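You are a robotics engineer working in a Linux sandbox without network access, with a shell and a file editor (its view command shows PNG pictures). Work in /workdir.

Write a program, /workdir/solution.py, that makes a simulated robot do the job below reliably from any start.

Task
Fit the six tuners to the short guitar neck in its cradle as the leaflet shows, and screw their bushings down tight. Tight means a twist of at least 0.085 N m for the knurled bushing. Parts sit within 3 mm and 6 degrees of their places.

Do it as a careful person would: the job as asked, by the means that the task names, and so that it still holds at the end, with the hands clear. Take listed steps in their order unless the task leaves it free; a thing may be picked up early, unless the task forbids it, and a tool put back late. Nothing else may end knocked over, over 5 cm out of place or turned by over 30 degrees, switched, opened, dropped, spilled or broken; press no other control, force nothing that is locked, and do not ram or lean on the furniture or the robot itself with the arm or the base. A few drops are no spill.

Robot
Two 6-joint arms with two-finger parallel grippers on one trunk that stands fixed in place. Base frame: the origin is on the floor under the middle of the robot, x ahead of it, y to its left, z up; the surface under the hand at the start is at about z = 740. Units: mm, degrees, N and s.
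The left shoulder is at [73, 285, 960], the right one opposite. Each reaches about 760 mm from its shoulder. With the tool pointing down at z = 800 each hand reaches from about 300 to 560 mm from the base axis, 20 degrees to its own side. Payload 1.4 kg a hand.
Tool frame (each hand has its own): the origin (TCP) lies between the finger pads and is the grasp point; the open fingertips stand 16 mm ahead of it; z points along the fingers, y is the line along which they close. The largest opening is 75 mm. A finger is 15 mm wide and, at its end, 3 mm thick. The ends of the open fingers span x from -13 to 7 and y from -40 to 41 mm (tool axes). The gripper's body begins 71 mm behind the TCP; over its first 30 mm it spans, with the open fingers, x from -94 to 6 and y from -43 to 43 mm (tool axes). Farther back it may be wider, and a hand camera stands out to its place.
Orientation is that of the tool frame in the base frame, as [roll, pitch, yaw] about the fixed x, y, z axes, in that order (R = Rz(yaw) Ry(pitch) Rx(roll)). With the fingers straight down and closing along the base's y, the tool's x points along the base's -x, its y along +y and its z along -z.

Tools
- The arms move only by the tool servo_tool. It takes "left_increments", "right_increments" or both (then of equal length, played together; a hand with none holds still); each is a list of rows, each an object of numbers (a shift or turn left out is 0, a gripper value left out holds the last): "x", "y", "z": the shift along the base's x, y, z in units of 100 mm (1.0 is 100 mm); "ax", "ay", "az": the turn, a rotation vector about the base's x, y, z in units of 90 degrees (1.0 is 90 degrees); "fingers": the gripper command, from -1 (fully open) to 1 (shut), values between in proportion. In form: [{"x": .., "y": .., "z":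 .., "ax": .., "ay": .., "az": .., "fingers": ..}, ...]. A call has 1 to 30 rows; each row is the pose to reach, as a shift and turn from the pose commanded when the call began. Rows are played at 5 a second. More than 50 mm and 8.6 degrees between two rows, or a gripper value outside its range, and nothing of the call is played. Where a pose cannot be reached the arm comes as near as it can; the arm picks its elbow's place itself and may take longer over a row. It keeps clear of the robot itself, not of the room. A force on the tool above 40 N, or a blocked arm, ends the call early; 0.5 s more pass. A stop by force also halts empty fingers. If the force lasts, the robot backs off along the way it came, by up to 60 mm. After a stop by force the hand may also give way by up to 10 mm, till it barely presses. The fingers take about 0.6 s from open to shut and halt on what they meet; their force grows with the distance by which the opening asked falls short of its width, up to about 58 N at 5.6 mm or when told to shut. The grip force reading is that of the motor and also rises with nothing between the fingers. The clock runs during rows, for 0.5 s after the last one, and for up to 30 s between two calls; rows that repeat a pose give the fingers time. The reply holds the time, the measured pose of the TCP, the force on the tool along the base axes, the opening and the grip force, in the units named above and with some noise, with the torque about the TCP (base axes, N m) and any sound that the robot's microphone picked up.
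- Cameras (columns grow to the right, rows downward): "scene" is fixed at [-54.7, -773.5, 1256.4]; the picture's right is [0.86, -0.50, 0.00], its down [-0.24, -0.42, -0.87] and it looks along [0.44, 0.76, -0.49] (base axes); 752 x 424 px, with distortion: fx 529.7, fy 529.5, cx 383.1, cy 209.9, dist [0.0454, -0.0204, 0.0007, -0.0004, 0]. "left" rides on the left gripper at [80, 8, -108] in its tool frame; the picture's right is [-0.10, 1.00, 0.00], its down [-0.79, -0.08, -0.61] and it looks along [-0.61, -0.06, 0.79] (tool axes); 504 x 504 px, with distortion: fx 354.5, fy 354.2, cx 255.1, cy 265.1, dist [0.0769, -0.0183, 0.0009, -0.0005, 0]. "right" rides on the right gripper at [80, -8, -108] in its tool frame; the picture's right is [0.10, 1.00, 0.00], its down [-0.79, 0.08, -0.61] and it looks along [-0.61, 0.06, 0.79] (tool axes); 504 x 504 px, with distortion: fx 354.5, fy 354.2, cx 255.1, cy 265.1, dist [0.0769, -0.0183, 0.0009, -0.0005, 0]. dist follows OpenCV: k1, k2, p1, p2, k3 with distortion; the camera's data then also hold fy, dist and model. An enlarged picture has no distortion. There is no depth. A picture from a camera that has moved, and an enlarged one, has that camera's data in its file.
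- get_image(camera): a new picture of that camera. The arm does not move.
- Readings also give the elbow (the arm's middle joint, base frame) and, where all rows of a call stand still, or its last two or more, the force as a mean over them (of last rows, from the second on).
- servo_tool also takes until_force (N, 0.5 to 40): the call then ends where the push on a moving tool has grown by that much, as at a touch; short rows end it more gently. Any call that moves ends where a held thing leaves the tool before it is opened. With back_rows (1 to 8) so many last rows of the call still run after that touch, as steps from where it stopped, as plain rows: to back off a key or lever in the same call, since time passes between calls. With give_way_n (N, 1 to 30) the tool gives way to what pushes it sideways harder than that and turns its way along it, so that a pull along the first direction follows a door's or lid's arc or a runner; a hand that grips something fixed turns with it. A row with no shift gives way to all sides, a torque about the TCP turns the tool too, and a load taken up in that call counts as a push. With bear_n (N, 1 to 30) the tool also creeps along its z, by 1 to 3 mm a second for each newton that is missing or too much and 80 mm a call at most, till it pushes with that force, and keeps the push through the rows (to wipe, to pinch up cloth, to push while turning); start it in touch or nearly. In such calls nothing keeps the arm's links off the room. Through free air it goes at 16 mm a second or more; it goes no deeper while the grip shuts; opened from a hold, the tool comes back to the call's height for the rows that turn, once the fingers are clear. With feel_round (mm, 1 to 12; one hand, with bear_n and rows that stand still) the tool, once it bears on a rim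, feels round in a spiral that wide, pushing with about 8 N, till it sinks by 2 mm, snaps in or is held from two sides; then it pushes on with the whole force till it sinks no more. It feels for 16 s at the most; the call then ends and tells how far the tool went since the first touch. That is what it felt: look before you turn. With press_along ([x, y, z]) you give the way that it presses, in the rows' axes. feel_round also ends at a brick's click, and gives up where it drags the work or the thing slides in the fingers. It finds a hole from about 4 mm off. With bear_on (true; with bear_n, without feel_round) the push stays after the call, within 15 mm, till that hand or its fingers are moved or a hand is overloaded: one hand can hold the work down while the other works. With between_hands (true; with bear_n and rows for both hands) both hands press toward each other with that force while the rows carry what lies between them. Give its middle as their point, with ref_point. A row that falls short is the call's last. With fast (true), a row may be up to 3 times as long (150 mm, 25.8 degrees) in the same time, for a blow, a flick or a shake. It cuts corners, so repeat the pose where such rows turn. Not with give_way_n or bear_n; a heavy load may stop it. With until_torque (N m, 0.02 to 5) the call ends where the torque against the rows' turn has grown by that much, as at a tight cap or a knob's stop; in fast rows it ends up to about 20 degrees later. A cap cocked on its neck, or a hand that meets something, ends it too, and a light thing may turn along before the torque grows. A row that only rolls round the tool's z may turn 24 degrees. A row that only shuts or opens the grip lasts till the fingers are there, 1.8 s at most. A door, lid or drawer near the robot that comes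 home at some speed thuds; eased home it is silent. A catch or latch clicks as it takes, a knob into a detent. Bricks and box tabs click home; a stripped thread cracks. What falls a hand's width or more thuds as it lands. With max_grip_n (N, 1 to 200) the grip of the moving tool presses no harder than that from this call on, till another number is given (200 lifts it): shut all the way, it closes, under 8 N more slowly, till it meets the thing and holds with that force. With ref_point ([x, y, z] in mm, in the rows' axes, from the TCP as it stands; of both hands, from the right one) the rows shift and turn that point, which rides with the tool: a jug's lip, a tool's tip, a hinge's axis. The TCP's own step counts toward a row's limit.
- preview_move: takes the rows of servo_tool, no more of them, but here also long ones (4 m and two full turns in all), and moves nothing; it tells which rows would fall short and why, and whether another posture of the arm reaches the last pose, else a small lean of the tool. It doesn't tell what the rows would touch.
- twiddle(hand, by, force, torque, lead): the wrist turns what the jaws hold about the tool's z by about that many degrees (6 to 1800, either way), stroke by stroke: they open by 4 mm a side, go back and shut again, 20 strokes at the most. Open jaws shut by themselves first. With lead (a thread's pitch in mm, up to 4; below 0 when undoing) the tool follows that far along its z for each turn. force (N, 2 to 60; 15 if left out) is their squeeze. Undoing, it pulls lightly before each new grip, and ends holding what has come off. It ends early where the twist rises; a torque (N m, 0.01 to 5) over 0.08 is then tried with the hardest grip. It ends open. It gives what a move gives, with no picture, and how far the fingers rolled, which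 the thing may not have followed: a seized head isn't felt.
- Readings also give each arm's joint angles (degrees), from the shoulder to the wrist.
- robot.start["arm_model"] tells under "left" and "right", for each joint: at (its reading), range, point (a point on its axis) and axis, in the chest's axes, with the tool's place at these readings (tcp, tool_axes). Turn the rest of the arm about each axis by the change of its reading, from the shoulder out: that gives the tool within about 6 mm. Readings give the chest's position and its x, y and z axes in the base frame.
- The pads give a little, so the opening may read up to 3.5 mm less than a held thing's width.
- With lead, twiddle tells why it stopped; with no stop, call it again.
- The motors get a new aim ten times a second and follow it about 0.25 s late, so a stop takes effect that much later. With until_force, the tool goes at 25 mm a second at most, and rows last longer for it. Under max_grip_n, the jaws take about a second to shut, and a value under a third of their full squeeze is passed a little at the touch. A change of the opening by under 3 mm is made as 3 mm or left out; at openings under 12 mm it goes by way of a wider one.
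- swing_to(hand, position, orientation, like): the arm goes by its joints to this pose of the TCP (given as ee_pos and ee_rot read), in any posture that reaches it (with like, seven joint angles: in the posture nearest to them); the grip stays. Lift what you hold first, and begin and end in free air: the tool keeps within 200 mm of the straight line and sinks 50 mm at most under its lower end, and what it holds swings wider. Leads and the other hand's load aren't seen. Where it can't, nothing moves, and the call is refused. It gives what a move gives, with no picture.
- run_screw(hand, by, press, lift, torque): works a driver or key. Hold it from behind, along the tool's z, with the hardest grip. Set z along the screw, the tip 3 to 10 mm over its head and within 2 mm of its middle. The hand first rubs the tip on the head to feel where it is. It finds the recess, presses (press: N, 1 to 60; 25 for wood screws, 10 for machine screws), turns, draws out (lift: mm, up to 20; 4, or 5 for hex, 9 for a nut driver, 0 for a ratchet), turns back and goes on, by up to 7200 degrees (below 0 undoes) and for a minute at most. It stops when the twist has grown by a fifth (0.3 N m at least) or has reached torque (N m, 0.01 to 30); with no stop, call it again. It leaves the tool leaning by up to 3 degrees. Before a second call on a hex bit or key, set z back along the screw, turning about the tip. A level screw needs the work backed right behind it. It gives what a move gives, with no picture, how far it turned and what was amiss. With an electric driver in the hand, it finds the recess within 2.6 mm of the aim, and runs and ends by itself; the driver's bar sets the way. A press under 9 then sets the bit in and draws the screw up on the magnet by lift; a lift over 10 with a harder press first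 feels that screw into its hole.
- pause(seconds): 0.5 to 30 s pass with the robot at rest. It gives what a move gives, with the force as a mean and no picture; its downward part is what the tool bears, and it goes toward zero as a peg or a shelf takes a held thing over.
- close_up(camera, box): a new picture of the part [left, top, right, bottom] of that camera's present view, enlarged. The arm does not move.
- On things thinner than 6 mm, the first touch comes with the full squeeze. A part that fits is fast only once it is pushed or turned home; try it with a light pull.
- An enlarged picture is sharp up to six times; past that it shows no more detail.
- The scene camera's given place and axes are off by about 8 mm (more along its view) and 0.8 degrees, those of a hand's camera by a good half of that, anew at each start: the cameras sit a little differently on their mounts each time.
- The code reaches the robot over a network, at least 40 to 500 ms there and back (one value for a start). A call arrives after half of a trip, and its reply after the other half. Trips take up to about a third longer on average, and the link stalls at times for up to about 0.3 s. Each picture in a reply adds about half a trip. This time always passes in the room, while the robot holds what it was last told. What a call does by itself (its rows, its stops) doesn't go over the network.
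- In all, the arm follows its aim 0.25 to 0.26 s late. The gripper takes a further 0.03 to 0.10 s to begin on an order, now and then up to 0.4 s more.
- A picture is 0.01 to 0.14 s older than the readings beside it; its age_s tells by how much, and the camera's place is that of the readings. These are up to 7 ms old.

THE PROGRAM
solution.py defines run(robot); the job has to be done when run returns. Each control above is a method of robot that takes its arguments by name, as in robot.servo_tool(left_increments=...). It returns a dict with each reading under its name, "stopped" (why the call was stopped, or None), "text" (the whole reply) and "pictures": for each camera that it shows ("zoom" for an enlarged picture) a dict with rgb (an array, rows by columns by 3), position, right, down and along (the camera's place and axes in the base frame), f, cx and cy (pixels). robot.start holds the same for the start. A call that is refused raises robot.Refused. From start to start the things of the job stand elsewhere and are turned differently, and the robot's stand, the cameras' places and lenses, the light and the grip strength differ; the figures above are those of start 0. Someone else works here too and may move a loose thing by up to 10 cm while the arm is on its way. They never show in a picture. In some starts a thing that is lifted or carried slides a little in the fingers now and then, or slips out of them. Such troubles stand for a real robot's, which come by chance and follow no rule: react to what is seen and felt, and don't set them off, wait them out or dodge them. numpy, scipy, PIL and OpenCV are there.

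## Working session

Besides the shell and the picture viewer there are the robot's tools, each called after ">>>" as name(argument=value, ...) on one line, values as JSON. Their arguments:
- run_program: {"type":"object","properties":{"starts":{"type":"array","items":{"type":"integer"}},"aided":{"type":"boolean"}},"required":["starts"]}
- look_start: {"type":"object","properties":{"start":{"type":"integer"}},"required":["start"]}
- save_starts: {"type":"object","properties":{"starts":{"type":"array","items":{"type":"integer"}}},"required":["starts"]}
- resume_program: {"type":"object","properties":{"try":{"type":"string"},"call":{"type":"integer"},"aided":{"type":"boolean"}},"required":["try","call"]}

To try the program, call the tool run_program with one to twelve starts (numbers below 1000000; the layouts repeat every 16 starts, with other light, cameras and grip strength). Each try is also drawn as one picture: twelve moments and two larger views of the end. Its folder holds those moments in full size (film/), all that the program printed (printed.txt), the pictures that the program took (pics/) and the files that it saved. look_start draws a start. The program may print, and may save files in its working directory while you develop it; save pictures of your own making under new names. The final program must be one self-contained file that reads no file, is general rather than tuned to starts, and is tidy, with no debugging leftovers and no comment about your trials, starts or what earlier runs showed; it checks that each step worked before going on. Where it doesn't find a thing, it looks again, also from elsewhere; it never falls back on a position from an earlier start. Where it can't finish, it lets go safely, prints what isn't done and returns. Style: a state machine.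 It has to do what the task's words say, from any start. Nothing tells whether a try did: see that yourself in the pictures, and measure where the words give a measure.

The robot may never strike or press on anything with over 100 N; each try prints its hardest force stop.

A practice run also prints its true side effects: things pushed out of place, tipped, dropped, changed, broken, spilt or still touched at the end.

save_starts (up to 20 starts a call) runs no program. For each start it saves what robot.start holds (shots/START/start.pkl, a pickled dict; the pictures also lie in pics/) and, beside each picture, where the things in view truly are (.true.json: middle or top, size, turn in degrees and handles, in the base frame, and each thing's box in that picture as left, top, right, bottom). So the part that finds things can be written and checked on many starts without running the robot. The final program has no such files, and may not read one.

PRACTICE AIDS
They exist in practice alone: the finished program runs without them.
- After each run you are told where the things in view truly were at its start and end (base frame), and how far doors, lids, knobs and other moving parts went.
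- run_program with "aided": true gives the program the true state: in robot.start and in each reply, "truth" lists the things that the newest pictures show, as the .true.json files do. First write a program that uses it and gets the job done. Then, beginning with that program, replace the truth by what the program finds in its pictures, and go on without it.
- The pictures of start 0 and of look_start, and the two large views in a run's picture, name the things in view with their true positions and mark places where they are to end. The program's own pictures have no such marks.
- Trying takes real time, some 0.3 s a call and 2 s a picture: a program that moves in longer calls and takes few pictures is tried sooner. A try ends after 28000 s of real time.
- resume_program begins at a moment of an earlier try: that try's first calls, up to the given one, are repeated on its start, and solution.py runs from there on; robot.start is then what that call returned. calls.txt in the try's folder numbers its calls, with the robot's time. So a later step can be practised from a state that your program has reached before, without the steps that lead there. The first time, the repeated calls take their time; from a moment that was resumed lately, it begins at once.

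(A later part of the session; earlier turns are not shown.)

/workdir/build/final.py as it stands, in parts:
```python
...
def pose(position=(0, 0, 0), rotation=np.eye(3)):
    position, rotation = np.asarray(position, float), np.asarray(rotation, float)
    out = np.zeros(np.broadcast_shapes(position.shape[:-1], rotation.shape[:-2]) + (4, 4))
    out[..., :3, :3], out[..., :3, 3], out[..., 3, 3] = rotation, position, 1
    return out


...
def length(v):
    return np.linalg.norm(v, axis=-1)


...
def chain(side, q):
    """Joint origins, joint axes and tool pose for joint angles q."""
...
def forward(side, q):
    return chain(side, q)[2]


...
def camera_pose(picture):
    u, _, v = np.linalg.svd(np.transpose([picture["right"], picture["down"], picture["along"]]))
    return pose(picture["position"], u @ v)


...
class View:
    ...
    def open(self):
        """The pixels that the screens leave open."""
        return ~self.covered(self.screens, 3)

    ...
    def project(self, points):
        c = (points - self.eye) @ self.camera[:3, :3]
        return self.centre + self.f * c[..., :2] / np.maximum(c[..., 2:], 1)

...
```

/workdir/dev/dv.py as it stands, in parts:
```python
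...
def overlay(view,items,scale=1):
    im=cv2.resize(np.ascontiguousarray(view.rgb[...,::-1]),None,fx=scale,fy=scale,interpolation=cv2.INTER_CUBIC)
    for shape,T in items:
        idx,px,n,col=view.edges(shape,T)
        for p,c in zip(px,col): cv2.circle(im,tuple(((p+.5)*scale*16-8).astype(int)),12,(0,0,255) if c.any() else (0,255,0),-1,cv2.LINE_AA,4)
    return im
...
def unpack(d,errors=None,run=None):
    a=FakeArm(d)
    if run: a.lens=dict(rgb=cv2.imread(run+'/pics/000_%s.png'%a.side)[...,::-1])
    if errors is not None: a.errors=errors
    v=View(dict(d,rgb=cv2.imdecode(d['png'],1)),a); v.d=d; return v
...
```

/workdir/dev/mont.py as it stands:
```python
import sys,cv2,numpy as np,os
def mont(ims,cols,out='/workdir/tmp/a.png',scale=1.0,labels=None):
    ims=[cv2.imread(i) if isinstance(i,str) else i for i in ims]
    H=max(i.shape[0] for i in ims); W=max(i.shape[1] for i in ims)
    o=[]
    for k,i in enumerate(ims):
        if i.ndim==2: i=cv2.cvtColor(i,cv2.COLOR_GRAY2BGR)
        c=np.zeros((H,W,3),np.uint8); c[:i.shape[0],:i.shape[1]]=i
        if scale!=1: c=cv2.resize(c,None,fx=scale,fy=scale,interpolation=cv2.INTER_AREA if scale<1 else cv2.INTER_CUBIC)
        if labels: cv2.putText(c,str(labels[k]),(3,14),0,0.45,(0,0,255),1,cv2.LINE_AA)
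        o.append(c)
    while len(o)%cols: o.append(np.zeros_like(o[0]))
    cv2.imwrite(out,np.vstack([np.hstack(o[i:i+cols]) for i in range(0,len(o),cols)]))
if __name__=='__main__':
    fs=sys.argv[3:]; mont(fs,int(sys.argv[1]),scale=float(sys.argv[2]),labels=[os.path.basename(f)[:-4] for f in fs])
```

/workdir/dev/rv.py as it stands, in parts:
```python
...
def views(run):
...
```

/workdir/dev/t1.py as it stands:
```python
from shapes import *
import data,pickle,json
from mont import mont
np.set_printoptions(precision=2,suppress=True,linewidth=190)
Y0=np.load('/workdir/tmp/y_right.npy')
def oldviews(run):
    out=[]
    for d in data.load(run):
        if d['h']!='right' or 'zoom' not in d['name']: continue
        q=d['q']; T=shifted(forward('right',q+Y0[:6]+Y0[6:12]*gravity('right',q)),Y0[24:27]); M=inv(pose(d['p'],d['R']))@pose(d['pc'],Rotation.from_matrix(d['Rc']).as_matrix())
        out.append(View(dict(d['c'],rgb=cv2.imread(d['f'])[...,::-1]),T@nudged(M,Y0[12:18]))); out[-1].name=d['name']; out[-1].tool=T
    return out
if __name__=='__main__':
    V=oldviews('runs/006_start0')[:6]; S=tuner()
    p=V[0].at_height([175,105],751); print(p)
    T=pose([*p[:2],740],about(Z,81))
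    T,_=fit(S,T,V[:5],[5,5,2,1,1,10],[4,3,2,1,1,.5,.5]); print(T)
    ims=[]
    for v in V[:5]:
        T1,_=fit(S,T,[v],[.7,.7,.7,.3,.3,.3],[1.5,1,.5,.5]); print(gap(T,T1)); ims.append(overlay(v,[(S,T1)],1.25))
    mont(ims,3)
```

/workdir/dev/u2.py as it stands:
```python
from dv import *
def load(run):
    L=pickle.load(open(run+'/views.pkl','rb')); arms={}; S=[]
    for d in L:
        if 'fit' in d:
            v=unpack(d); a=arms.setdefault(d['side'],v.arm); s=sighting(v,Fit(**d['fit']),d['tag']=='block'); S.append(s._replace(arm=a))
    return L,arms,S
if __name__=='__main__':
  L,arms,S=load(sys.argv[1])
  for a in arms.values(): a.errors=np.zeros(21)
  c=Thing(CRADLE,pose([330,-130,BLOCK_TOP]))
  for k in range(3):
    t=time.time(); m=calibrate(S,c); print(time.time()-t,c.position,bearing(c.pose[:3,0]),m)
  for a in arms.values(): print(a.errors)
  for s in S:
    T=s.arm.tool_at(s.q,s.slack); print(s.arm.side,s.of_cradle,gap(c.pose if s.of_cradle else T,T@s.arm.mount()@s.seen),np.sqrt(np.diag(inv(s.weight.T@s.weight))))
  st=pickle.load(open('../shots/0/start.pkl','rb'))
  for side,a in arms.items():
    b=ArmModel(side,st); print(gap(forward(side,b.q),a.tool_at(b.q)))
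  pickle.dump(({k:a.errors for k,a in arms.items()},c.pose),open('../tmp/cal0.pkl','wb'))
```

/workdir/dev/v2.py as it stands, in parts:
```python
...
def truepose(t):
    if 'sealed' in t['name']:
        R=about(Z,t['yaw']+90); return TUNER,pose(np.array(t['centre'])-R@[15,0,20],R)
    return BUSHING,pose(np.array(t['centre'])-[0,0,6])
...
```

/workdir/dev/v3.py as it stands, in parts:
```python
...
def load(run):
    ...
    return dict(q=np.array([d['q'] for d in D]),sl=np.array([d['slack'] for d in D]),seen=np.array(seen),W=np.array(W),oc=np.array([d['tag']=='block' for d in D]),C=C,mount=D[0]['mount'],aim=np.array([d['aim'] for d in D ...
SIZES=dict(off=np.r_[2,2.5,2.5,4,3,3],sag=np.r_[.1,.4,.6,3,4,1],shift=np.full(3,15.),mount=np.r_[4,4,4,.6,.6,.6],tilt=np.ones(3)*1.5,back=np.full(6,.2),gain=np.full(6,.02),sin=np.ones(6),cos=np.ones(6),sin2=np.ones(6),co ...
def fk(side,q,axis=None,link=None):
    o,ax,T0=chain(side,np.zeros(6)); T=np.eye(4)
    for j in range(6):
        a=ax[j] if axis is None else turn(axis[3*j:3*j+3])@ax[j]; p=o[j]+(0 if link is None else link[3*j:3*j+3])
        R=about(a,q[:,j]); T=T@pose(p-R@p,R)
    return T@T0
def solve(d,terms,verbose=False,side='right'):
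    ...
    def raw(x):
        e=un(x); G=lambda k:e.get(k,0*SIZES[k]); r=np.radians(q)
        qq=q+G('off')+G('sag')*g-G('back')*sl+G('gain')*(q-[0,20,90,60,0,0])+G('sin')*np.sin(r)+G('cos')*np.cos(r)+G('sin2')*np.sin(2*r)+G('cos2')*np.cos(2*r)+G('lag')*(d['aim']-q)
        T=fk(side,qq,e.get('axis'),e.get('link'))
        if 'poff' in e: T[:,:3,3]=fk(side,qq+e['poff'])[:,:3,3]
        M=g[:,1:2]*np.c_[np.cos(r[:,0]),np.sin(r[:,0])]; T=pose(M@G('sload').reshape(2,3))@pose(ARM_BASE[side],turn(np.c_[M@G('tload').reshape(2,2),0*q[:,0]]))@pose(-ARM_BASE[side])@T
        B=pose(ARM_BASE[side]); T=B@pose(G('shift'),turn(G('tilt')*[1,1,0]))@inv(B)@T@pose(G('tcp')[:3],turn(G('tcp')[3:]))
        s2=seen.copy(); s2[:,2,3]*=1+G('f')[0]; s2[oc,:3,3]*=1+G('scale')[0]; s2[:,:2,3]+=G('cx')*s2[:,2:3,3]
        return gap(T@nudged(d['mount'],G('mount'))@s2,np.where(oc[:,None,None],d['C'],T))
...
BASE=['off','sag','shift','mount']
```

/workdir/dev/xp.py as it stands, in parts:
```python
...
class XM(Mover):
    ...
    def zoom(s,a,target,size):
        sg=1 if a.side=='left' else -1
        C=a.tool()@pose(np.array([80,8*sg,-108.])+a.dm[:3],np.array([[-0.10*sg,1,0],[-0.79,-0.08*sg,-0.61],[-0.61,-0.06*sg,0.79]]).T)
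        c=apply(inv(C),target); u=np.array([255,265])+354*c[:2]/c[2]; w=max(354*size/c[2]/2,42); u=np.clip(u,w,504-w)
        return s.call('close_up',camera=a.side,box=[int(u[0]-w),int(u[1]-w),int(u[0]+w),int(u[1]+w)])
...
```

```bash
cd /workdir/dev && cat > /tmp/a.py <<'E'
import sys; sys.path.insert(0,'/workdir/dev')
from dv import *
L=pickle.load(open('/workdir/runs/030_start0/views.pkl','rb'))
for d in L:
    if d['tag'] in('wide','part'): 
        v=unpack(d); print(d['tag'],d['q'].round(2),'f %.0f c'%d['f'],np.round([d['cx'],d['cy']]),d.get('target',{}).get('centre'), v.project(d['point']) if d['point'] is not None else '', [t['centre'] for t in d['truth']] if d['tag']=='part' else '')
E
python3 /tmp/a.py | sed -n 14,28p; cat sfit.py
```

```text
part [ 4.62 43.77 49.46 83.68  0.94 94.07] f 2148 c [1128.  588.] [397.0, -320.0, 769.0] [246.83 254.19] [[472.0, 124.0, 753.0], [332.0, -445.0, 760.0], [625.0, -275.0, 760.0], [337.0, -310.0, 769.0], [397.0, -320.0, 769.0], [207.0, -170.0, 760.0], [526.0, -226.0, 760.0], [215.0, -1.0, 746.0], [347.0, -204.0, 746.0], [331.0, -257.0, 755.0], [396.0, -188.0, 746.0], [525.0, -289.0, 746.0], [357.0, -285.0, 749.0], [663.0, -21.0, 873.0], [317.0, 610.0, 750.0], [268.0, 719.0, 741.0]]
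part [ 4.62 43.77 49.46 83.67  0.94 94.07] f 1956 c [ 241. 1069.] [526.0, -226.0, 760.0] [251.6  248.51] [[472.0, 124.0, 753.0], [332.0, -445.0, 760.0], [625.0, -275.0, 760.0], [337.0, -310.0, 769.0], [397.0, -320.0, 769.0], [207.0, -170.0, 760.0], [526.0, -226.0, 760.0], [215.0, -1.0, 746.0], [347.0, -204.0, 746.0], [331.0, -257.0, 755.0], [396.0, -188.0, 746.0], [525.0, -289.0, 746.0], [357.0, -285.0, 749.0], [663.0, -21.0, 873.0], [317.0, 610.0, 750.0], [268.0, 719.0, 741.0]]
part [ 4.62 43.77 49.46 83.67  0.94 94.07] f 1866 c [1122. 1346.] [396.0, -188.0, 746.0] [257.46 169.8 ] [[472.0, 124.0, 753.0], [332.0, -445.0, 760.0], [625.0, -275.0, 760.0], [337.0, -310.0, 769.0], [397.0, -320.0, 769.0], [207.0, -170.0, 760.0], [526.0, -226.0, 760.0], [215.0, -1.0, 746.0], [347.0, -204.0, 746.0], [331.0, -257.0, 755.0], [396.0, -188.0, 746.0], [525.0, -289.0, 746.0], [357.0, -285.0, 749.0], [663.0, -21.0, 873.0], [317.0, 610.0, 750.0], [268.0, 719.0, 741.0]]
part [ 4.62 43.77 49.44 83.69  0.94 94.07] f 2131 c [288. 760.] [525.0, -289.0, 746.0] [252.29 252.78] [[472.0, 124.0, 753.0], [332.0, -445.0, 760.0], [625.0, -275.0, 760.0], [337.0, -310.0, 769.0], [397.0, -320.0, 769.0], [207.0, -170.0, 760.0], [526.0, -226.0, 760.0], [215.0, -1.0, 746.0], [347.0, -204.0, 746.0], [331.0, -257.0, 755.0], [396.0, -188.0, 746.0], [525.0, -289.0, 746.0], [357.0, -285.0, 749.0], [663.0, -21.0, 873.0], [317.0, 610.0, 750.0], [268.0, 719.0, 741.0]]
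wide [-17.85  70.04  24.91  73.3  -28.84 103.94] f 366 c [255. 265.] None  
part [-17.87  70.51  23.94  73.98 -28.88 103.92] f 1708 c [670. 892.] [625.0, -275.0, 760.0] [252.43 253.32] [[472.0, 124.0, 753.0], [332.0, -445.0, 760.0], [625.0, -275.0, 760.0], [337.0, -310.0, 769.0], [397.0, -320.0, 769.0], [207.0, -170.0, 760.0], [526.0, -226.0, 760.0], [215.0, -1.0, 746.0], [347.0, -204.0, 746.0], [331.0, -257.0, 755.0], [396.0, -188.0, 746.0], [525.0, -289.0, 746.0], [603.0, -566.0, 743.0], [521.0, -566.0, 743.0], [317.0, 610.0, 750.0], [357.0, -285.0, 749.0]]
part [-17.87  70.53  23.91  74.01 -28.89 103.92] f 1817 c [1245.  520.] [525.0, -289.0, 746.0] [249.57 251.66] [[472.0, 124.0, 753.0], [332.0, -445.0, 760.0], [625.0, -275.0, 760.0], [337.0, -310.0, 769.0], [397.0, -320.0, 769.0], [207.0, -170.0, 760.0], [526.0, -226.0, 760.0], [215.0, -1.0, 746.0], [347.0, -204.0, 746.0], [331.0, -257.0, 755.0], [396.0, -188.0, 746.0], [525.0, -289.0, 746.0], [603.0, -566.0, 743.0], [521.0, -566.0, 743.0], [317.0, 610.0, 750.0], [357.0, -285.0, 749.0]]
wide [-25.82  44.74  51.53  76.16 -13.55 109.61] f 366 c [255. 265.] None  
part [-25.82  44.74  51.52  76.01 -13.5  109.63] f 1960 c [1094. 1416.] [525.0, -289.0, 746.0] [249.18 163.37] [[472.0, 124.0, 753.0], [332.0, -445.0, 760.0], [625.0, -275.0, 760.0], [337.0, -310.0, 769.0], [397.0, -320.0, 769.0], [207.0, -170.0, 760.0], [526.0, -226.0, 760.0], [215.0, -1.0, 746.0], [347.0, -204.0, 746.0], [331.0, -257.0, 755.0], [396.0, -188.0, 746.0], [525.0, -289.0, 746.0], [521.0, -566.0, 743.0], [603.0, -566.0, 743.0], [317.0, 610.0, 750.0], [439.0, -567.0, 743.0]]
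wide [-54.75  26.97  88.26  75.16 -26.83  61.86] f 366 c [255. 265.] None  
part [-54.75  26.99  88.23  75.09 -26.94  61.78] f 2140 c [588. 744.] [332.0, -445.0, 760.0] [247.05 252.71] [[472.0, 124.0, 753.0], [332.0, -445.0, 760.0], [625.0, -275.0, 760.0], [337.0, -310.0, 769.0], [397.0, -320.0, 769.0], [207.0, -170.0, 760.0], [526.0, -226.0, 760.0], [215.0, -1.0, 746.0], [347.0, -204.0, 746.0], [331.0, -257.0, 755.0], [396.0, -188.0, 746.0], [525.0, -289.0, 746.0], [439.0, -567.0, 743.0], [521.0, -566.0, 743.0], [317.0, 610.0, 750.0], [357.0, -285.0, 749.0]]
wide [-75.43  23.73  95.09  85.48 -13.88  25.47] f 366 c [255. 265.] None  
part [-75.43  23.71  95.12  85.48 -13.88  25.44] f 2169 c [-551. 1075.] [332.0, -445.0, 760.0] [254.48 257.34] [[472.0, 124.0, 753.0], [332.0, -445.0, 760.0], [625.0, -275.0, 760.0], [337.0, -310.0, 769.0], [397.0, -320.0, 769.0], [207.0, -170.0, 760.0], [526.0, -226.0, 760.0], [215.0, -1.0, 746.0], [347.0, -204.0, 746.0], [331.0, -257.0, 755.0], [396.0, -188.0, 746.0], [525.0, -289.0, 746.0], [317.0, 610.0, 750.0], [439.0, -567.0, 743.0], [268.0, 719.0, 741.0], [357.0, -285.0, 749.0]]
wide [-49.56  -5.62 130.51  76.67 -18.61  35.86] f 366 c [255. 265.] None  
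part [-49.55  -5.62 130.5   76.66 -18.61  35.89] f 2121 c [-605.  511.] [337.0, -310.0, 769.0] [250.74 249.51] [[472.0, 124.0, 753.0], [332.0, -445.0, 760.0], [625.0, -275.0, 760.0], [337.0, -310.0, 769.0], [397.0, -320.0, 769.0], [207.0, -170.0, 760.0], [526.0, -226.0, 760.0], [215.0, -1.0, 746.0], [347.0, -204.0, 746.0], [331.0, -257.0, 755.0], [396.0, -188.0, 746.0], [525.0, -289.0, 746.0], [357.0, -285.0, 749.0], [317.0, 610.0, 750.0], [268.0, 719.0, 741.0], [365.0, 719.0, 741.0]]
from t1 import *
from scipy.spatial import cKDTree
def shapefit(make,par,items,reaches,psig,fixed=(),keep=None):
    """items: list of [view,T,spread,key,prior]; make(par,key)->Shape. Joint GN on shape params, poses refit each round."""
    names=[k for k in par if k not in fixed]; par=dict(par)
    for reach in reaches:
        keys=set(i[3] for i in items); S0={k:make(par,k) for k in keys}
        Sp={n:{k:make({**par,n:par[n]+.05},k) for k in keys} for n in names}
        H=np.eye(len(names))/psig**2; g=np.zeros(len(names)); allm=[]
        for it in items:
            vs,T,spread,key,prior=it; Js=[];ms=[];ws=[]
            for v,kk in (vs if isinstance(vs,list) else [(vs,key)]):
                if kk not in S0:
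                    S0[kk]=make(par,kk)
                    for n in names: Sp[n][kk]=make({**par,n:par[n]+.05},kk)
                S=S0[kk]; idx,px,nn,col=v.edges(S,T); sc=v.scale(T[:3,3])
                if keep is not None:
                    k=keep(S.point[idx]); idx,px,nn,col=idx[k],px[k],nn[k],col[k]
                if not len(idx): continue
                off,st=v.seek(px,nn,col,max(reach*sc,1.2))
                J=[]
                for n in names:
                    _,p2,n2,_=v.edges(Sp[n][kk],T); d,j=cKDTree(np.c_[p2,n2*sc*2]).query(np.c_[px,nn*sc*2]); r=((p2[j]-px)*n2[j]).sum(1)/sc/.05; J.append(np.where(np.abs(r)<2,r,0))
                for e in np.eye(6): J.append(((v.project(apply(nudged(T,.01*e),S.point[idx]))-px)*nn).sum(1)/.01/sc)
                Js.append(np.array(J).T); ms.append(off/sc); ws.append(np.clip(st/.8,0,1)**2*S.length[idx]*np.where(col.any(1),1,.4)/(1+(off/sc/reach*3)**2)/reach**2)
            J,m,w=np.vstack(Js),np.concatenate(ms),np.concatenate(ws); allm.append(np.abs(m[w>np.median(w)*.1]))
            A=J.T*w@J; b=J.T*w@m; n=len(names); W=np.diag(1/np.array(spread,float)**2); A[n:,n:]+=W; b[n:]+=W@gap(T,prior)
            K=np.linalg.inv(A[n:,n:]); H+=A[:n,:n]-A[:n,n:]@K@A[n:,:n]; g+=b[:n]-A[:n,n:]@K@b[n:]; it.append((K,A[n:,:n],b[n:]))
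        d=np.linalg.solve(H,g)
        for it in items:
            K,A,b=it.pop(); it[1]=nudged(it[1],K@(b-A@d))
        for n,x in zip(names,d): par[n]+=x
        print(reach,'med %.3f'%np.median(np.concatenate(allm)),{k:round(v,2) for k,v in par.items()},flush=True)
    return par
def undist(d):
    im=cv2.imread(d['f'])[...,::-1]; c=dict(d['c'])
    if 'zoom' not in d['name']:
        K=np.array([[d['K'][0],0,d['K'][2]],[0,d['K'][1],d['K'][3]],[0,0,1]]); K2=K.copy(); K2[1,1]=K[0,0]; im=cv2.undistort(np.ascontiguousarray(im),K,d['dist'],None,K2)
    c['rgb']=im; return c
```

```bash
cd /workdir/dev && cat > /tmp/a.py <<'E'
import sys; sys.path.insert(0,'/workdir/dev')
from v2 import *
L=pickle.load(open('/workdir/runs/030_start0/views.pkl','rb'))
cal=[d for d in L if d['tag']=='calib'][0]; W=cal['cradle']@inv(pose([317,-105,BLOCK_TOP]))
ims=[]
for d in L:
    if d['tag']=='wide':
        v=unpack(d); ims.append(overlay(v,[(sh,W@T) for sh,T in [truepose(t) for t in d['truth'] if 'seal' in t['name'] or 'knurl' in t['name']]]+[(CRADLE,cal['cradle'])]))
mont(ims[3:],3)
E
python3 /tmp/a.py
```

```text
(no output)
```

View /workdir/tmp/a.png

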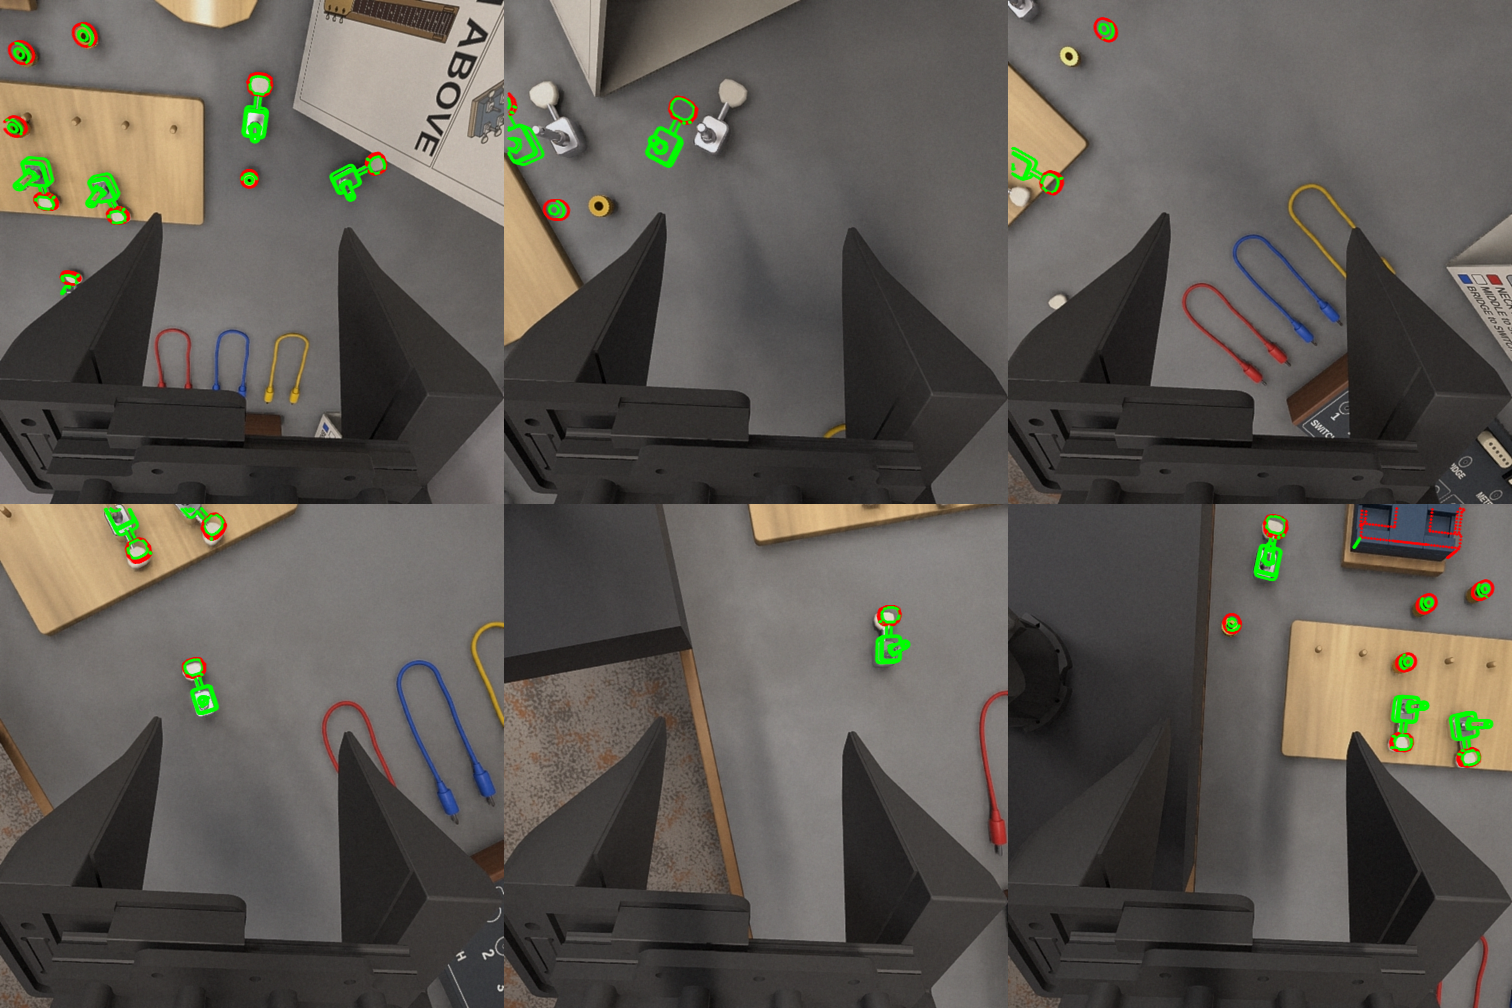

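```bash
cd /workdir/dev && cat > /tmp/a.py <<'E'
import sys,json,glob; sys.path.insert(0,'/workdir/dev')
from v2 import *
L=pickle.load(open('/workdir/runs/030_start0/views.pkl','rb'))
J=[json.load(open(f)) for f in sorted(glob.glob('/workdir/runs/030_start0/pics/*zoom.json'))]
D=[d for d in L if 'q' in d]; print(len(J),len(D)); print(J[-1])
for d,j in zip(D,J):
    if d['tag']=='wide':
        v=unpack(d); print(d['q'].round(1),d['t'],j.get('age_s'),gap(camera_pose(j),forward('right',d['q'])@d['mount']),gap(camera_pose(j),v.camera))
E
python3 /tmp/a.py; grep -n "stopped\|view\|sound" ../runs/030_start0/printed.txt | cut -c1-200
```

```text
73 73
{'position': [182.2, -317.8, 1069.7], 'right': [0.9925, 0.0989, 0.0725], 'down': [0.0853, -0.9815, 0.1719], 'along': [0.0881, -0.1644, -0.9824], 'f': 2145.7, 'cx': 438.3, 'cy': 1106.5, 'age_s': 0.077}
[ 58.1  23.1  86.7  63.6 -14.1 103. ] 100.8 0.108 [ 0. -0. -0.  0.  0. -0.] [-4.   -7.79 -0.93 -2.23  1.78 -0.91]
[ 49.8  -8.  117.9  67.7   0.6  79.4] 102.9 0.106 [ 0.  0.  0. -0.  0. -0.] [-9.2  -7.14  2.82 -1.41  2.11 -0.65]
[  9.4  43.1  62.3  64.9 -29.1 100.7] 107.5 0.105 [-0. -0.  0.  0.  0.  0.] [-6.06 -6.23 -1.47 -0.16  3.18 -0.74]
[ 4.6 43.8 49.5 83.6  0.9 94.1] 109.9 0.108 [ 0. -0.  0.  0. -0. -0.] [-9.29 -2.91 -0.66  0.35  2.78 -0.66]
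[-17.9  70.   24.9  73.3 -28.8 103.9] 113.7 0.082 [ 0. -0.  0.  0. -0.  0.] [-7.01 -5.16 -3.93  1.35  3.08 -0.74]
[-25.8  44.7  51.5  76.2 -13.6 109.6] 116.5 0.093 [ 0. -0.  0. -0. -0. -0.] [-7.5  -2.42 -3.22  1.77  2.63 -0.67]
[-54.8  27.   88.3  75.2 -26.8  61.9] 119.0 0.109 [ 0. -0.  0.  0. -0. -0.] [-6.23 -1.81  4.7   2.62  1.19 -1.05]
[-75.4  23.7  95.1  85.5 -13.9  25.5] 121.3 0.102 [ 0. -0. -0.  0. -0. -0.] [-5.07 -0.86  7.4   2.57 -0.2  -1.2 ]
[-49.6  -5.6 130.5  76.7 -18.6  35.9] 123.5 0.099 [ 0.  0. -0.  0.  0. -0.] [-5.85 -1.15  7.87  2.27  1.02 -1.09]
47:no view [ 361.03 -305.65  740.  ]
48:no view [ 451.03 -105.65  740.  ]
49:no view [451.03  94.35 740.  ]
50:view [191.03  94.35 802.  ] right [ 58.  23.  87.  64. -14. 103.] cost 0.5 [77 t=101 real=104 pics=39]
51:view [ 191.03 -105.65  802.  ] right [ 50.  -8. 118.  68.   1.  79.] cost 0.4 [79 t=103 real=107 pics=40]
52:view [511.03 -55.65 802.  ] right [  9.  43.  62.  65. -29. 101.] cost 0.7 [87 t=108 real=115 pics=47]
53:view [ 511.03 -245.65  802.  ] right [ 5. 44. 49. 84.  1. 94.] cost 0.3 [90 t=110 real=118 pics=49]
54:view [ 641.03 -325.65  802.  ] right [-18.  70.  24.  73. -29. 104.] cost 1.0 [98 t=114 real=125 pics=56]
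55:view [ 551.03 -435.65  802.  ] right [-26.  45.  51.  77. -14. 109.] cost 0.5 [102 t=116 real=129 pics=59]
56:view [ 361.03 -455.65  802.  ] right [-55.  27.  88.  75. -27.  62.] cost 0.5 [105 t=119 real=131 pics=61]
57:view [ 191.03 -455.65  802.  ] right [-76.  24.  95.  85. -14.  25.] cost 0.3 [108 t=121 real=134 pics=63]
58:view [ 191.03 -275.65  802.  ] right [-50.  -5. 130.  77. -19.  36.] cost 0.5 [111 t=124 real=136 pics=65]
```

```bash
cd /workdir && sed -n 96,103p runs/030_start0/calls.txt; cat > solution.py <<'E'
import sys
sys.path.insert(0,'/workdir/dev')
from dv import *
def run(robot):
    print(robot.start['text'][:1500])
    for k in range(8):
        r=robot.close_up(camera='right',box=[0,0,504,504])
        r=robot.pause(seconds=.5); print(r['clock'],r['right_ee_pos'],r['right_joint angles'],r['right_mean force'],r['chest position'],r['chest axes'])
    r=robot.get_image(camera='scene')
E
```

```text
96 111.3 s close_up
97 111.6 s close_up
98 113.7 s servo_tool
99 113.8 s close_up
100 114.1 s close_up
101 114.3 s close_up
102 116.5 s servo_tool
103 116.6 s close_up
```

>>> resume_program(try="030_start0", call=98, aided=true)

```text
start 0: the program ran to its end; ended at 125 s after 17 calls; force stops 0; side effects: none; picture: runs/033_start0/film.png
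truly, at the start (base frame, mm): short guitar neck middle [472.0, 124.0, 753.0], turned -88.0 degrees; sealed tuner middle [332.0, -445.0, 760.0], turned -9.0 degrees; sealed tuner middle [625.0, -275.0, 760.0], turned -54.0 degrees; sealed tuner middle [337.0, -310.0, 769.0], turned 180.0 degrees; sealed tuner middle [397.0, -320.0, 769.0], turned -163.0 degrees; sealed tuner middle [207.0, -170.0, 760.0], turned -8.0 degrees; sealed tuner middle [526.0, -226.0, 760.0], turned -2.0 degrees; knurled bushing middle [215.0, -1.0, 746.0], turned -2.0 degrees; knurled bushing middle [347.0, -204.0, 746.0], turned 155.0 degrees; knurled bushing middle [331.0, -257.0, 755.0], turned -41.0 degrees; knurled bushing middle [396.0, -188.0, 746.0], turned -160.0 degrees; knurled bushing middle [525.0, -289.0, 746.0], turned -42.0 degrees; tuner board middle [357.0, -285.0, 749.0], turned -90.0 degrees; neck cradle middle [317.0, 120.0, 765.0], turned -90.0 degrees; red patch lead middle [439.0, -567.0, 743.0]; tuner leaflet middle [663.0, -21.0, 873.0], turned -93.0 degrees
truly, at the end (base frame, mm): short guitar neck middle [472.0, 124.0, 753.0], turned -88.0 degrees; sealed tuner middle [332.0, -445.0, 760.0], turned -9.0 degrees; sealed tuner middle [625.0, -275.0, 760.0], turned -54.0 degrees; sealed tuner middle [337.0, -310.0, 769.0], turned 180.0 degrees; sealed tuner middle [397.0, -320.0, 769.0], turned -163.0 degrees; sealed tuner middle [207.0, -170.0, 760.0], turned -8.0 degrees; sealed tuner middle [526.0, -226.0, 760.0], turned -2.0 degrees; knurled bushing middle [215.0, -1.0, 746.0], turned -2.0 degrees; knurled bushing middle [347.0, -204.0, 746.0], turned 155.0 degrees; knurled bushing middle [331.0, -257.0, 755.0], turned -41.0 degrees; knurled bushing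 middle [396.0, -188.0, 746.0], turned -160.0 degrees; knurled bushing middle [525.0, -289.0, 746.0], turned -42.0 degrees; yellow patch lead middle [603.0, -566.0, 743.0]; blue patch lead middle [521.0, -566.0, 743.0]; carton middle [317.0, 610.0, 750.0], turned 0.0 degrees; red patch lead middle [439.0, -567.0, 743.0]
truly, parts that move: shipping box right front ear turns from 90 (shut) to 0 (open) degrees: -0 at the start, -0 to -0 on the way, -0 at the end; shipping box right side turns from 90 (shut) to 0 (open) degrees: 0 at the start, 0 to 0 on the way, 0 at the end
clock: 113.7
left_ee_pos: [241.7, 503.8, 994.6]
left_ee_rot: [179.8, 5.4, -132.7]
left_wrist_force: [0.2, -0.1, 0.5]
left_mean force: [0.4, 0.07, -0.04]
left_wrist_torque: [0.03, 0.01, 0.01]
left_gripper_width: 75.0
left_grip_force: 0.1
left_joint angles: [-48.1, 4.9, 0.0, 95.5, 74.2, 90.1, -0.8]
left_elbow: [88.0, 331.1, 1222.8]
right_ee_pos: [638.7, -364.5, 897.0]
right_ee_rot: [173.6, -30.4, 63.2]
right_wrist_force: [-6.1, 2.1, -1.2]
right_mean force: [-3.93, 1.1, -0.01]
right_wrist_torque: [-0.03, -0.04, 0.03]
right_gripper_width: 75.0
right_grip_force: 0.1
right_joint angles: [-18.0, 70.4, 0.0, 24.0, 73.3, 61.3, 103.7]
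right_elbow: [316.2, -382.9, 1049.1]
right joints allow a turn about the tool's z of: [10.0, 0.0]
chest position: [0.0, 0.2, 960.2]
chest axes: [[1.0, 0.0, 0.0], [0.0, 1.0, 0.0], [0.0, 0.0, 1.0]]
115.1 [637.1, -363.8, 897.2] [-18.0, 70.5, 0.0, 23.7, 74.0, 61.2, 103.8] [-5.2, 1.78, -0.01] [0.0, 0.2, 960.2] [[1.0, 0.0, 0.0], [0.0, 1.0, 0.0], [0.0, 0.0, 1.0]]
116.5 [636.4, -363.5, 896.2] [-18.0, 70.6, 0.0, 23.7, 74.2, 61.2, 103.8] [2.01, -0.88, 0.46] [0.0, 0.2, 960.2] [[1.0, 0.0, 0.0], [0.0, 1.0, 0.0], [0.0, 0.0, 1.0]]
117.8 [636.4, -363.5, 896.1] [-18.0, 70.6, 0.0, 23.8, 74.2, 61.2, 103.8] [1.88, -0.71, 0.3] [0.0, 0.2, 960.2] [[1.0, 0.0, 0.0], [0.0, 1.0, 0.0], [0.0, 0.0, 1.0]]
119.2 [636.3, -363.4, 896.0] [-18.0, 70.6, 0.0, 23.8, 74.2, 61.2, 103.8] [1.57, -0.79, 0.3] [0.0, 0.2, 960.2] [[1.0, 0.0, 0.0], [0.0, 1.0, 0.0], [0.0, 0.0, 1.0]]
120.6 [636.3, -363.4, 896.0] [-18.0, 70.6, 0.0, 23.8, 74.2, 61.2, 103.8] [1.45, -0.75, 0.45] [0.0, 0.2, 960.2] [[1.0, 0.0, 0.0], [0.0, 1.0, 0.0], [0.0, 0.0, 1.0]]
122.0 [636.3, -363.4, 895.9] [-18.0, 70.6, 0.0, 23.8, 74.2, 61.2, 103.8] [1.03, -0.84, 0.28] [0.0, 0.2, 960.2] [[1.0, 0.0, 0.0], [0.0, 1.0, 0.0], [0.0, 0.0, 1.0]]
123.4 [636.3, -363.3, 895.9] [-18.0, 70.6, 0.0, 23.8, 74.2, 61.2, 103.8] [0.89, -0.74, -0.01] [0.0, 0.2, 960.2] [[1.0, 0.0, 0.0], [0.0, 1.0, 0.0], [0.0, 0.0, 1.0]]
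124.8 [636.2, -363.3, 895.9] [-18.0, 70.6, 0.0, 23.8, 74.2, 61.2, 103.8] [0.92, -0.35, 0.32] [0.0, 0.2, 960.2] [[1.0, 0.0, 0.0], [0.0, 1.0, 0.0], [0.0, 0.0, 1.0]]
```

```bash
cd /workdir && ls runs/033_start0/pics | tail -22 | tr '\n' ' '; python3 dev/mont.py 4 0.6 $(ls runs/033_start0/pics/*.png | tail -9)
```

```text
120_zoom.json 120_zoom.png 122_zoom.json 122_zoom.png 124_zoom.json 124_zoom.png 126_zoom.json 126_zoom.png 128_zoom.json 128_zoom.png 131_zoom.json 131_zoom.png 133_zoom.json 133_zoom.png 135_zoom.json 135_zoom.png 137_scene.json 137_scene.png 
```

View /workdir/tmp/a.png

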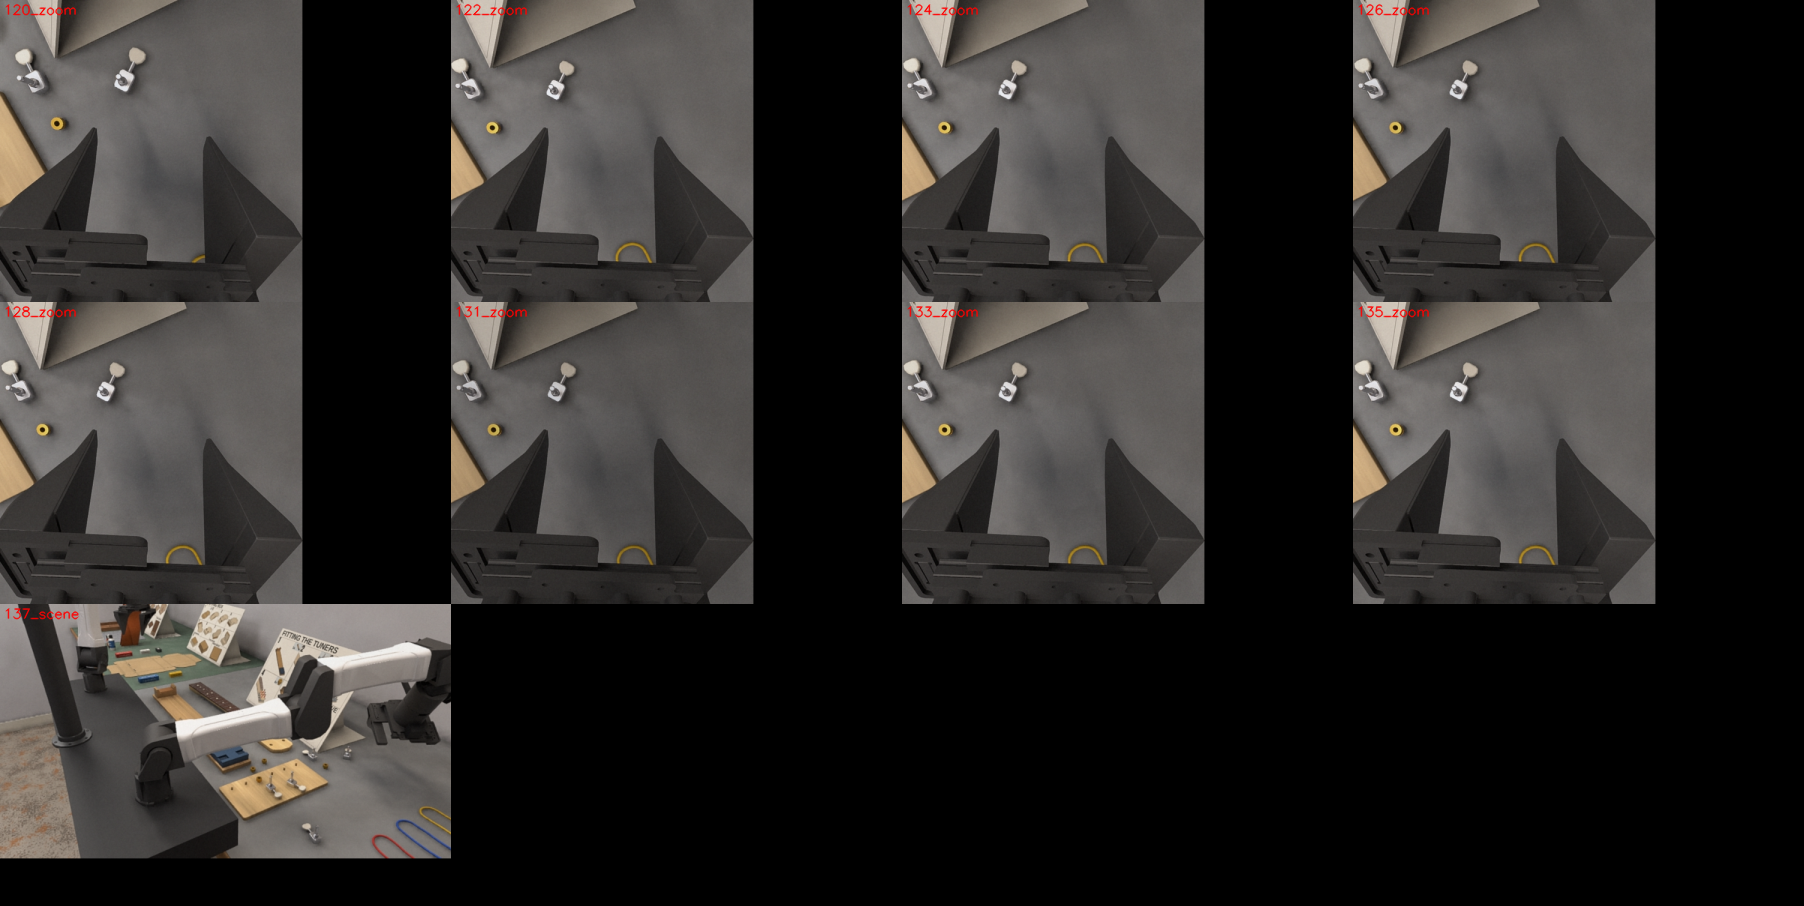

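```bash
cd /workdir && cat > solution.py <<'E'
import sys
sys.path.insert(0,'/workdir/dev')
from dv import *
def run(robot):
    def pic():
        r=robot.close_up(camera='right',box=[120,60,280,220]); p=r['pictures']['zoom']; g=p['rgb'].astype(float).sum(2); m=g>g.max()*.7; ys,xs=np.nonzero(m); print(r['text'][:100].replace('\n',' '),p['position'],p.get('age_s'),xs.mean().round(1),ys.mean().round(1))
    for k in range(6): pic()
    for k in range(3): time.sleep(.5); pic()
    robot.pause(seconds=.5); pic(); pic()
E
```

```text
(no output)
```

>>> resume_program(try="030_start0", call=98)

```text
start 0: the program ran to its end; ended at 119 s after 12 calls; force stops 0; side effects: none; picture: runs/034_start0/film.png
truly, at the start (base frame, mm): short guitar neck middle [472.0, 124.0, 753.0], turned -88.0 degrees; sealed tuner middle [332.0, -445.0, 760.0], turned -9.0 degrees; sealed tuner middle [625.0, -275.0, 760.0], turned -54.0 degrees; sealed tuner middle [337.0, -310.0, 769.0], turned 180.0 degrees; sealed tuner middle [397.0, -320.0, 769.0], turned -163.0 degrees; sealed tuner middle [207.0, -170.0, 760.0], turned -8.0 degrees; sealed tuner middle [526.0, -226.0, 760.0], turned -2.0 degrees; knurled bushing middle [215.0, -1.0, 746.0], turned -2.0 degrees; knurled bushing middle [347.0, -204.0, 746.0], turned 155.0 degrees; knurled bushing middle [331.0, -257.0, 755.0], turned -41.0 degrees; knurled bushing middle [396.0, -188.0, 746.0], turned -160.0 degrees; knurled bushing middle [525.0, -289.0, 746.0], turned -42.0 degrees; tuner board middle [357.0, -285.0, 749.0], turned -90.0 degrees; neck cradle middle [317.0, 120.0, 765.0], turned -90.0 degrees; red patch lead middle [439.0, -567.0, 743.0]; tuner leaflet middle [663.0, -21.0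, 873.0], turned -93.0 degrees
truly, at the end (base frame, mm): short guitar neck middle [472.0, 124.0, 753.0], turned -88.0 degrees; sealed tuner middle [332.0, -445.0, 760.0], turned -9.0 degrees; sealed tuner middle [625.0, -275.0, 760.0], turned -54.0 degrees; sealed tuner middle [337.0, -310.0, 769.0], turned 180.0 degrees; sealed tuner middle [397.0, -320.0, 769.0], turned -163.0 degrees; sealed tuner middle [526.0, -226.0, 760.0], turned -2.0 degrees; knurled bushing middle [347.0, -204.0, 746.0], turned 155.0 degrees; knurled bushing middle [331.0, -257.0, 755.0], turned -41.0 degrees; knurled bushing middle [396.0, -188.0, 746.0], turned -160.0 degrees; knurled bushing middle [525.0, -289.0, 746.0], turned -42.0 degrees; yellow patch lead middle [603.0, -566.0, 743.0]; blue patch lead middle [521.0, -566.0, 743.0]; carton middle [317.0, 610.0, 750.0], turned 0.0 degrees; red patch lead middle [439.0, -567.0, 743.0]; tuner board middle [357.0, -285.0, 749.0], turned -90.0 degrees; blue plug middle [541.0, -650.0, 746.0], turned 87.0 degrees
3.18 times; it has an f, cx and cy of its own [ 627.6 -341.9 1028.4] 0.082 305.5 180.5
3.18 times; it has an f, cx and cy of its own [ 627.5 -341.7 1028.5] 0.084 288.9 194.5
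3.18 times; it has an f, cx and cy of its own [ 627.5 -341.7 1028.6] 0.086 264.1 207.1
3.18 times; it has an f, cx and cy of its own [ 627.5 -341.7 1028.5] 0.078 239.1 218.9
3.18 times; it has an f, cx and cy of its own [ 627.5 -341.7 1028.4] 0.084 217.4 228.1
3.18 times; it has an f, cx and cy of its own [ 627.7 -341.7 1029.8] 0.1 199.4 237.2
3.18 times; it has an f, cx and cy of its own [ 627.5 -341.9 1028.8] 0.103 205.0 235.1
3.18 times; it has an f, cx and cy of its own [ 627.5 -341.9 1028.8] 0.106 205.3 235.0
3.18 times; it has an f, cx and cy of its own [ 627.5 -341.9 1028.8] 0.1 205.5 235.0
3.18 times; it has an f, cx and cy of its own [ 627.5 -341.9 1028.7] 0.084 205.9 235.3
3.18 times; it has an f, cx and cy of its own [ 627.5 -341.9 1028.7] 0.099 206.0 235.2
```

```bash
cd /workdir && tail -14 runs/034_start0/calls.txt
```

```text
97 111.6 s close_up
98 113.7 s servo_tool
99 113.8 s close_up
100 114.1 s close_up
101 114.3 s close_up
102 114.6 s close_up
103 114.8 s close_up
104 115.1 s close_up
105 115.8 s close_up
106 116.6 s close_up
107 117.3 s close_up
108 118.5 s pause
109 118.7 s close_up
110 119.0 s close_up
```

```bash
cd /workdir
cd dev && python3 - <<'E'
s=open('v3.py').read()
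s=s.replace("sload=np.ones(6))","sload=np.ones(6),lin=np.ones(2))")
s=s.replace("        T=fk(side,qq,e.get('axis'),e.get('link'))\n","""        if 'lin' in e:
            o,ax,T=chain(side,qq if d.get('at',1) else q); p=T[:,:3,3]; sc=d.get('sc',200)
            J=np.concatenate([np.cross(ax,p[:,None]-o),ax*sc],2).transpose(0,2,1); w=np.radians(G('tilt')*[1,1,0])
            err=np.c_[G('shift')+np.cross(w,p-ARM_BASE[side]),np.tile(w*sc,(len(q),1))]
            lam=d.get('lam',10)*np.exp(G('lin')[0])
            qq=qq+np.degrees((J.transpose(0,2,1)@np.linalg.solve(J@J.transpose(0,2,1)+lam**2*np.eye(6),err[...,None]))[...,0])
            e=dict(e,shift=np.zeros(3),tilt=np.zeros(3))
        T=fk(side,qq,e.get('axis'),e.get('link'))
""")
open('v3.py','w').write(s)
E
cat > v4.py <<'E'
from v3 import *
for run in sys.argv[1:]:
    d=load(run); print(run,len(d['q']))
    B=BASE+['tilt','back','tcp']
    R,e=solve(d,B)
    for sc in (100,300,1000): d['sc']=sc; solve(d,B+['lin'])
    dist=length(d['seen'][:,:3,3]); i=np.argsort(-length(R[:,:3]))[:8]; print(np.c_[d['q'].round(),dist.round(),R,np.r_[0,np.diff(d['q'][:,2])].round()][i])
E
python3 v4.py ../runs/032_start0 ../runs/032_start13 ../runs/032_start15 | cut -c1-230
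```

```text
../runs/032_start0 63
['tilt', 'back', 'tcp'] cost 524 rms [0.51 0.53 0.49 0.16 0.19 0.11] [0.3  0.3  0.67] [-0.27  0.75 -1.55 -0.05  0.01 -0.03]
['tilt', 'back', 'tcp', 'lin'] cost 533 rms [0.52 0.55 0.47 0.17 0.19 0.11] [0.3  0.3  0.67] [-0.98  0.  ]
['tilt', 'back', 'tcp', 'lin'] cost 531 rms [0.52 0.55 0.47 0.17 0.19 0.11] [0.3  0.3  0.67] [0.02 0.  ]
['tilt', 'back', 'tcp', 'lin'] cost 530 rms [0.52 0.54 0.47 0.17 0.19 0.11] [0.3  0.3  0.67] [0.18 0.  ]
[[  19.     -4.    131.     39.    -26.   -112.    269.      0.96   -1.37    0.32   -0.18    0.04   -0.19   -6.  ]
 [  17.    -22.    117.     68.    -18.     64.    399.      1.01   -0.95   -0.57   -0.05   -0.19   -0.19   17.  ]
 [  37.    -12.    137.     33.     -7.    -99.    264.     -0.46    1.17   -0.77    0.43   -0.15    0.08  -20.  ]
 [  83.      0.    127.     52.     40.    -58.    321.      0.54   -1.36   -0.14   -0.15   -0.16   -0.17   23.  ]
 [   3.    -30.    126.     64.    -22.    -96.    403.     -0.09    0.64   -1.27    0.11    0.1     0.02   16.  ]
 [  10.    -13.    110.     71.    -17.    -66.    402.     -0.45    0.6    -1.21    0.2     0.17    0.08   12.  ]
 [  45.     37.     75.     81.     13.     65.    141.     -0.52    0.51    1.07   -0.07   -0.35    0.03    0.  ]
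 [  91.    -13.    123.     68.     40.   -113.    398.     -0.14   -0.08    1.23   -0.46    0.29   -0.1    -5.  ]]
../runs/032_start13 63
['tilt', 'back', 'tcp'] cost 901 rms [0.72 0.77 0.49 0.21 0.21 0.12] [0.15 0.06 0.66] [ 0.06 -0.18 -1.92 -0.11  0.    0.4 ]
['tilt', 'back', 'tcp', 'lin'] cost 897 rms [0.74 0.74 0.48 0.22 0.23 0.12] [0.15 0.06 0.65] [-0.62  0.  ]
['tilt', 'back', 'tcp', 'lin'] cost 875 rms [0.7  0.75 0.48 0.21 0.23 0.12] [0.15 0.06 0.66] [0.84 0.  ]
['tilt', 'back', 'tcp', 'lin'] cost 875 rms [0.71 0.76 0.47 0.21 0.21 0.12] [0.15 0.06 0.66] [0.81 0.  ]
[[  45.     -3.    103.     66.      9.     25.    414.     -1.58    1.65   -0.29    0.01    0.16    0.19  -11.  ]
 [  35.     30.     71.     74.     -0.      5.    318.     -1.37    1.11    0.64    0.65    0.22    0.25    0.  ]
 [  30.     43.     72.     74.    -20.   -110.    206.      1.06   -1.04    0.97    0.03   -0.27   -0.15  -42.  ]
 [  -8.      2.    115.     58.    -40.   -107.    410.     -0.72    1.55   -0.43    0.09    0.11    0.18   19.  ]
 [  59.      0.    106.     63.     28.    -87.    403.     -1.04    1.15   -0.79    0.29    0.21    0.28  -26.  ]
 [  77.    -25.    147.     35.     45.    -86.    409.      0.89   -0.82    1.22   -0.11   -0.08   -0.06    8.  ]
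 [  23.    -15.    120.     52.    -10.    -65.    404.     -0.98    1.31    0.26    0.08    0.16    0.14  -23.  ]
 [  28.    -40.    146.     36.     -9.     92.    411.      1.65    0.01   -0.01    0.05   -0.03   -0.16  -10.  ]]
../runs/032_start15 63
['tilt', 'back', 'tcp'] cost 788 rms [0.61 0.76 0.47 0.21 0.17 0.11] [0.06 0.03 0.07] [ 0.34 -0.07 -2.2  -0.06 -0.1   0.42]
['tilt', 'back', 'tcp', 'lin'] cost 868 rms [0.65 0.79 0.47 0.21 0.17 0.12] [0.06 0.03 0.07] [-1.65  0.  ]
['tilt', 'back', 'tcp', 'lin'] cost 860 rms [0.65 0.79 0.47 0.21 0.17 0.12] [0.06 0.03 0.07] [0.35 0.  ]
['tilt', 'back', 'tcp', 'lin'] cost 842 rms [0.65 0.77 0.47 0.21 0.17 0.12] [0.06 0.03 0.07] [0.84 0.  ]
[[  28.     34.     79.     70.    -18.   -110.    267.      0.76   -1.8     0.38   -0.2    -0.01   -0.09   14.  ]
 [  34.     56.     52.     79.     -2.     18.    206.      1.39   -1.35   -0.38    0.47   -0.15   -0.09  -17.  ]
 [  33.     30.     93.     56.      5.    106.    198.     -0.29   -1.57   -0.66   -0.58   -0.07   -0.01   21.  ]
 [  -8.     31.    102.     63.    -47.    105.    338.      1.35   -0.68    0.81   -0.11   -0.23   -0.16  -45.  ]
 [  61.     44.     74.     76.     29.    -96.    254.      1.54   -0.26    0.58   -0.25   -0.58   -0.07  -31.  ]
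 [  15.     -1.    100.     67.    -15.    -60.    406.      0.25    0.7    -1.48    0.3     0.16    0.02   14.  ]
 [  45.    -11.    108.     59.     11.    -95.    400.     -1.11    1.08   -0.53    0.2     0.      0.15   -9.  ]
 [  24.    -28.    152.     16.    -16.   -107.    318.      0.39    1.51    0.19    0.25   -0.09   -0.      4.  ]]
```

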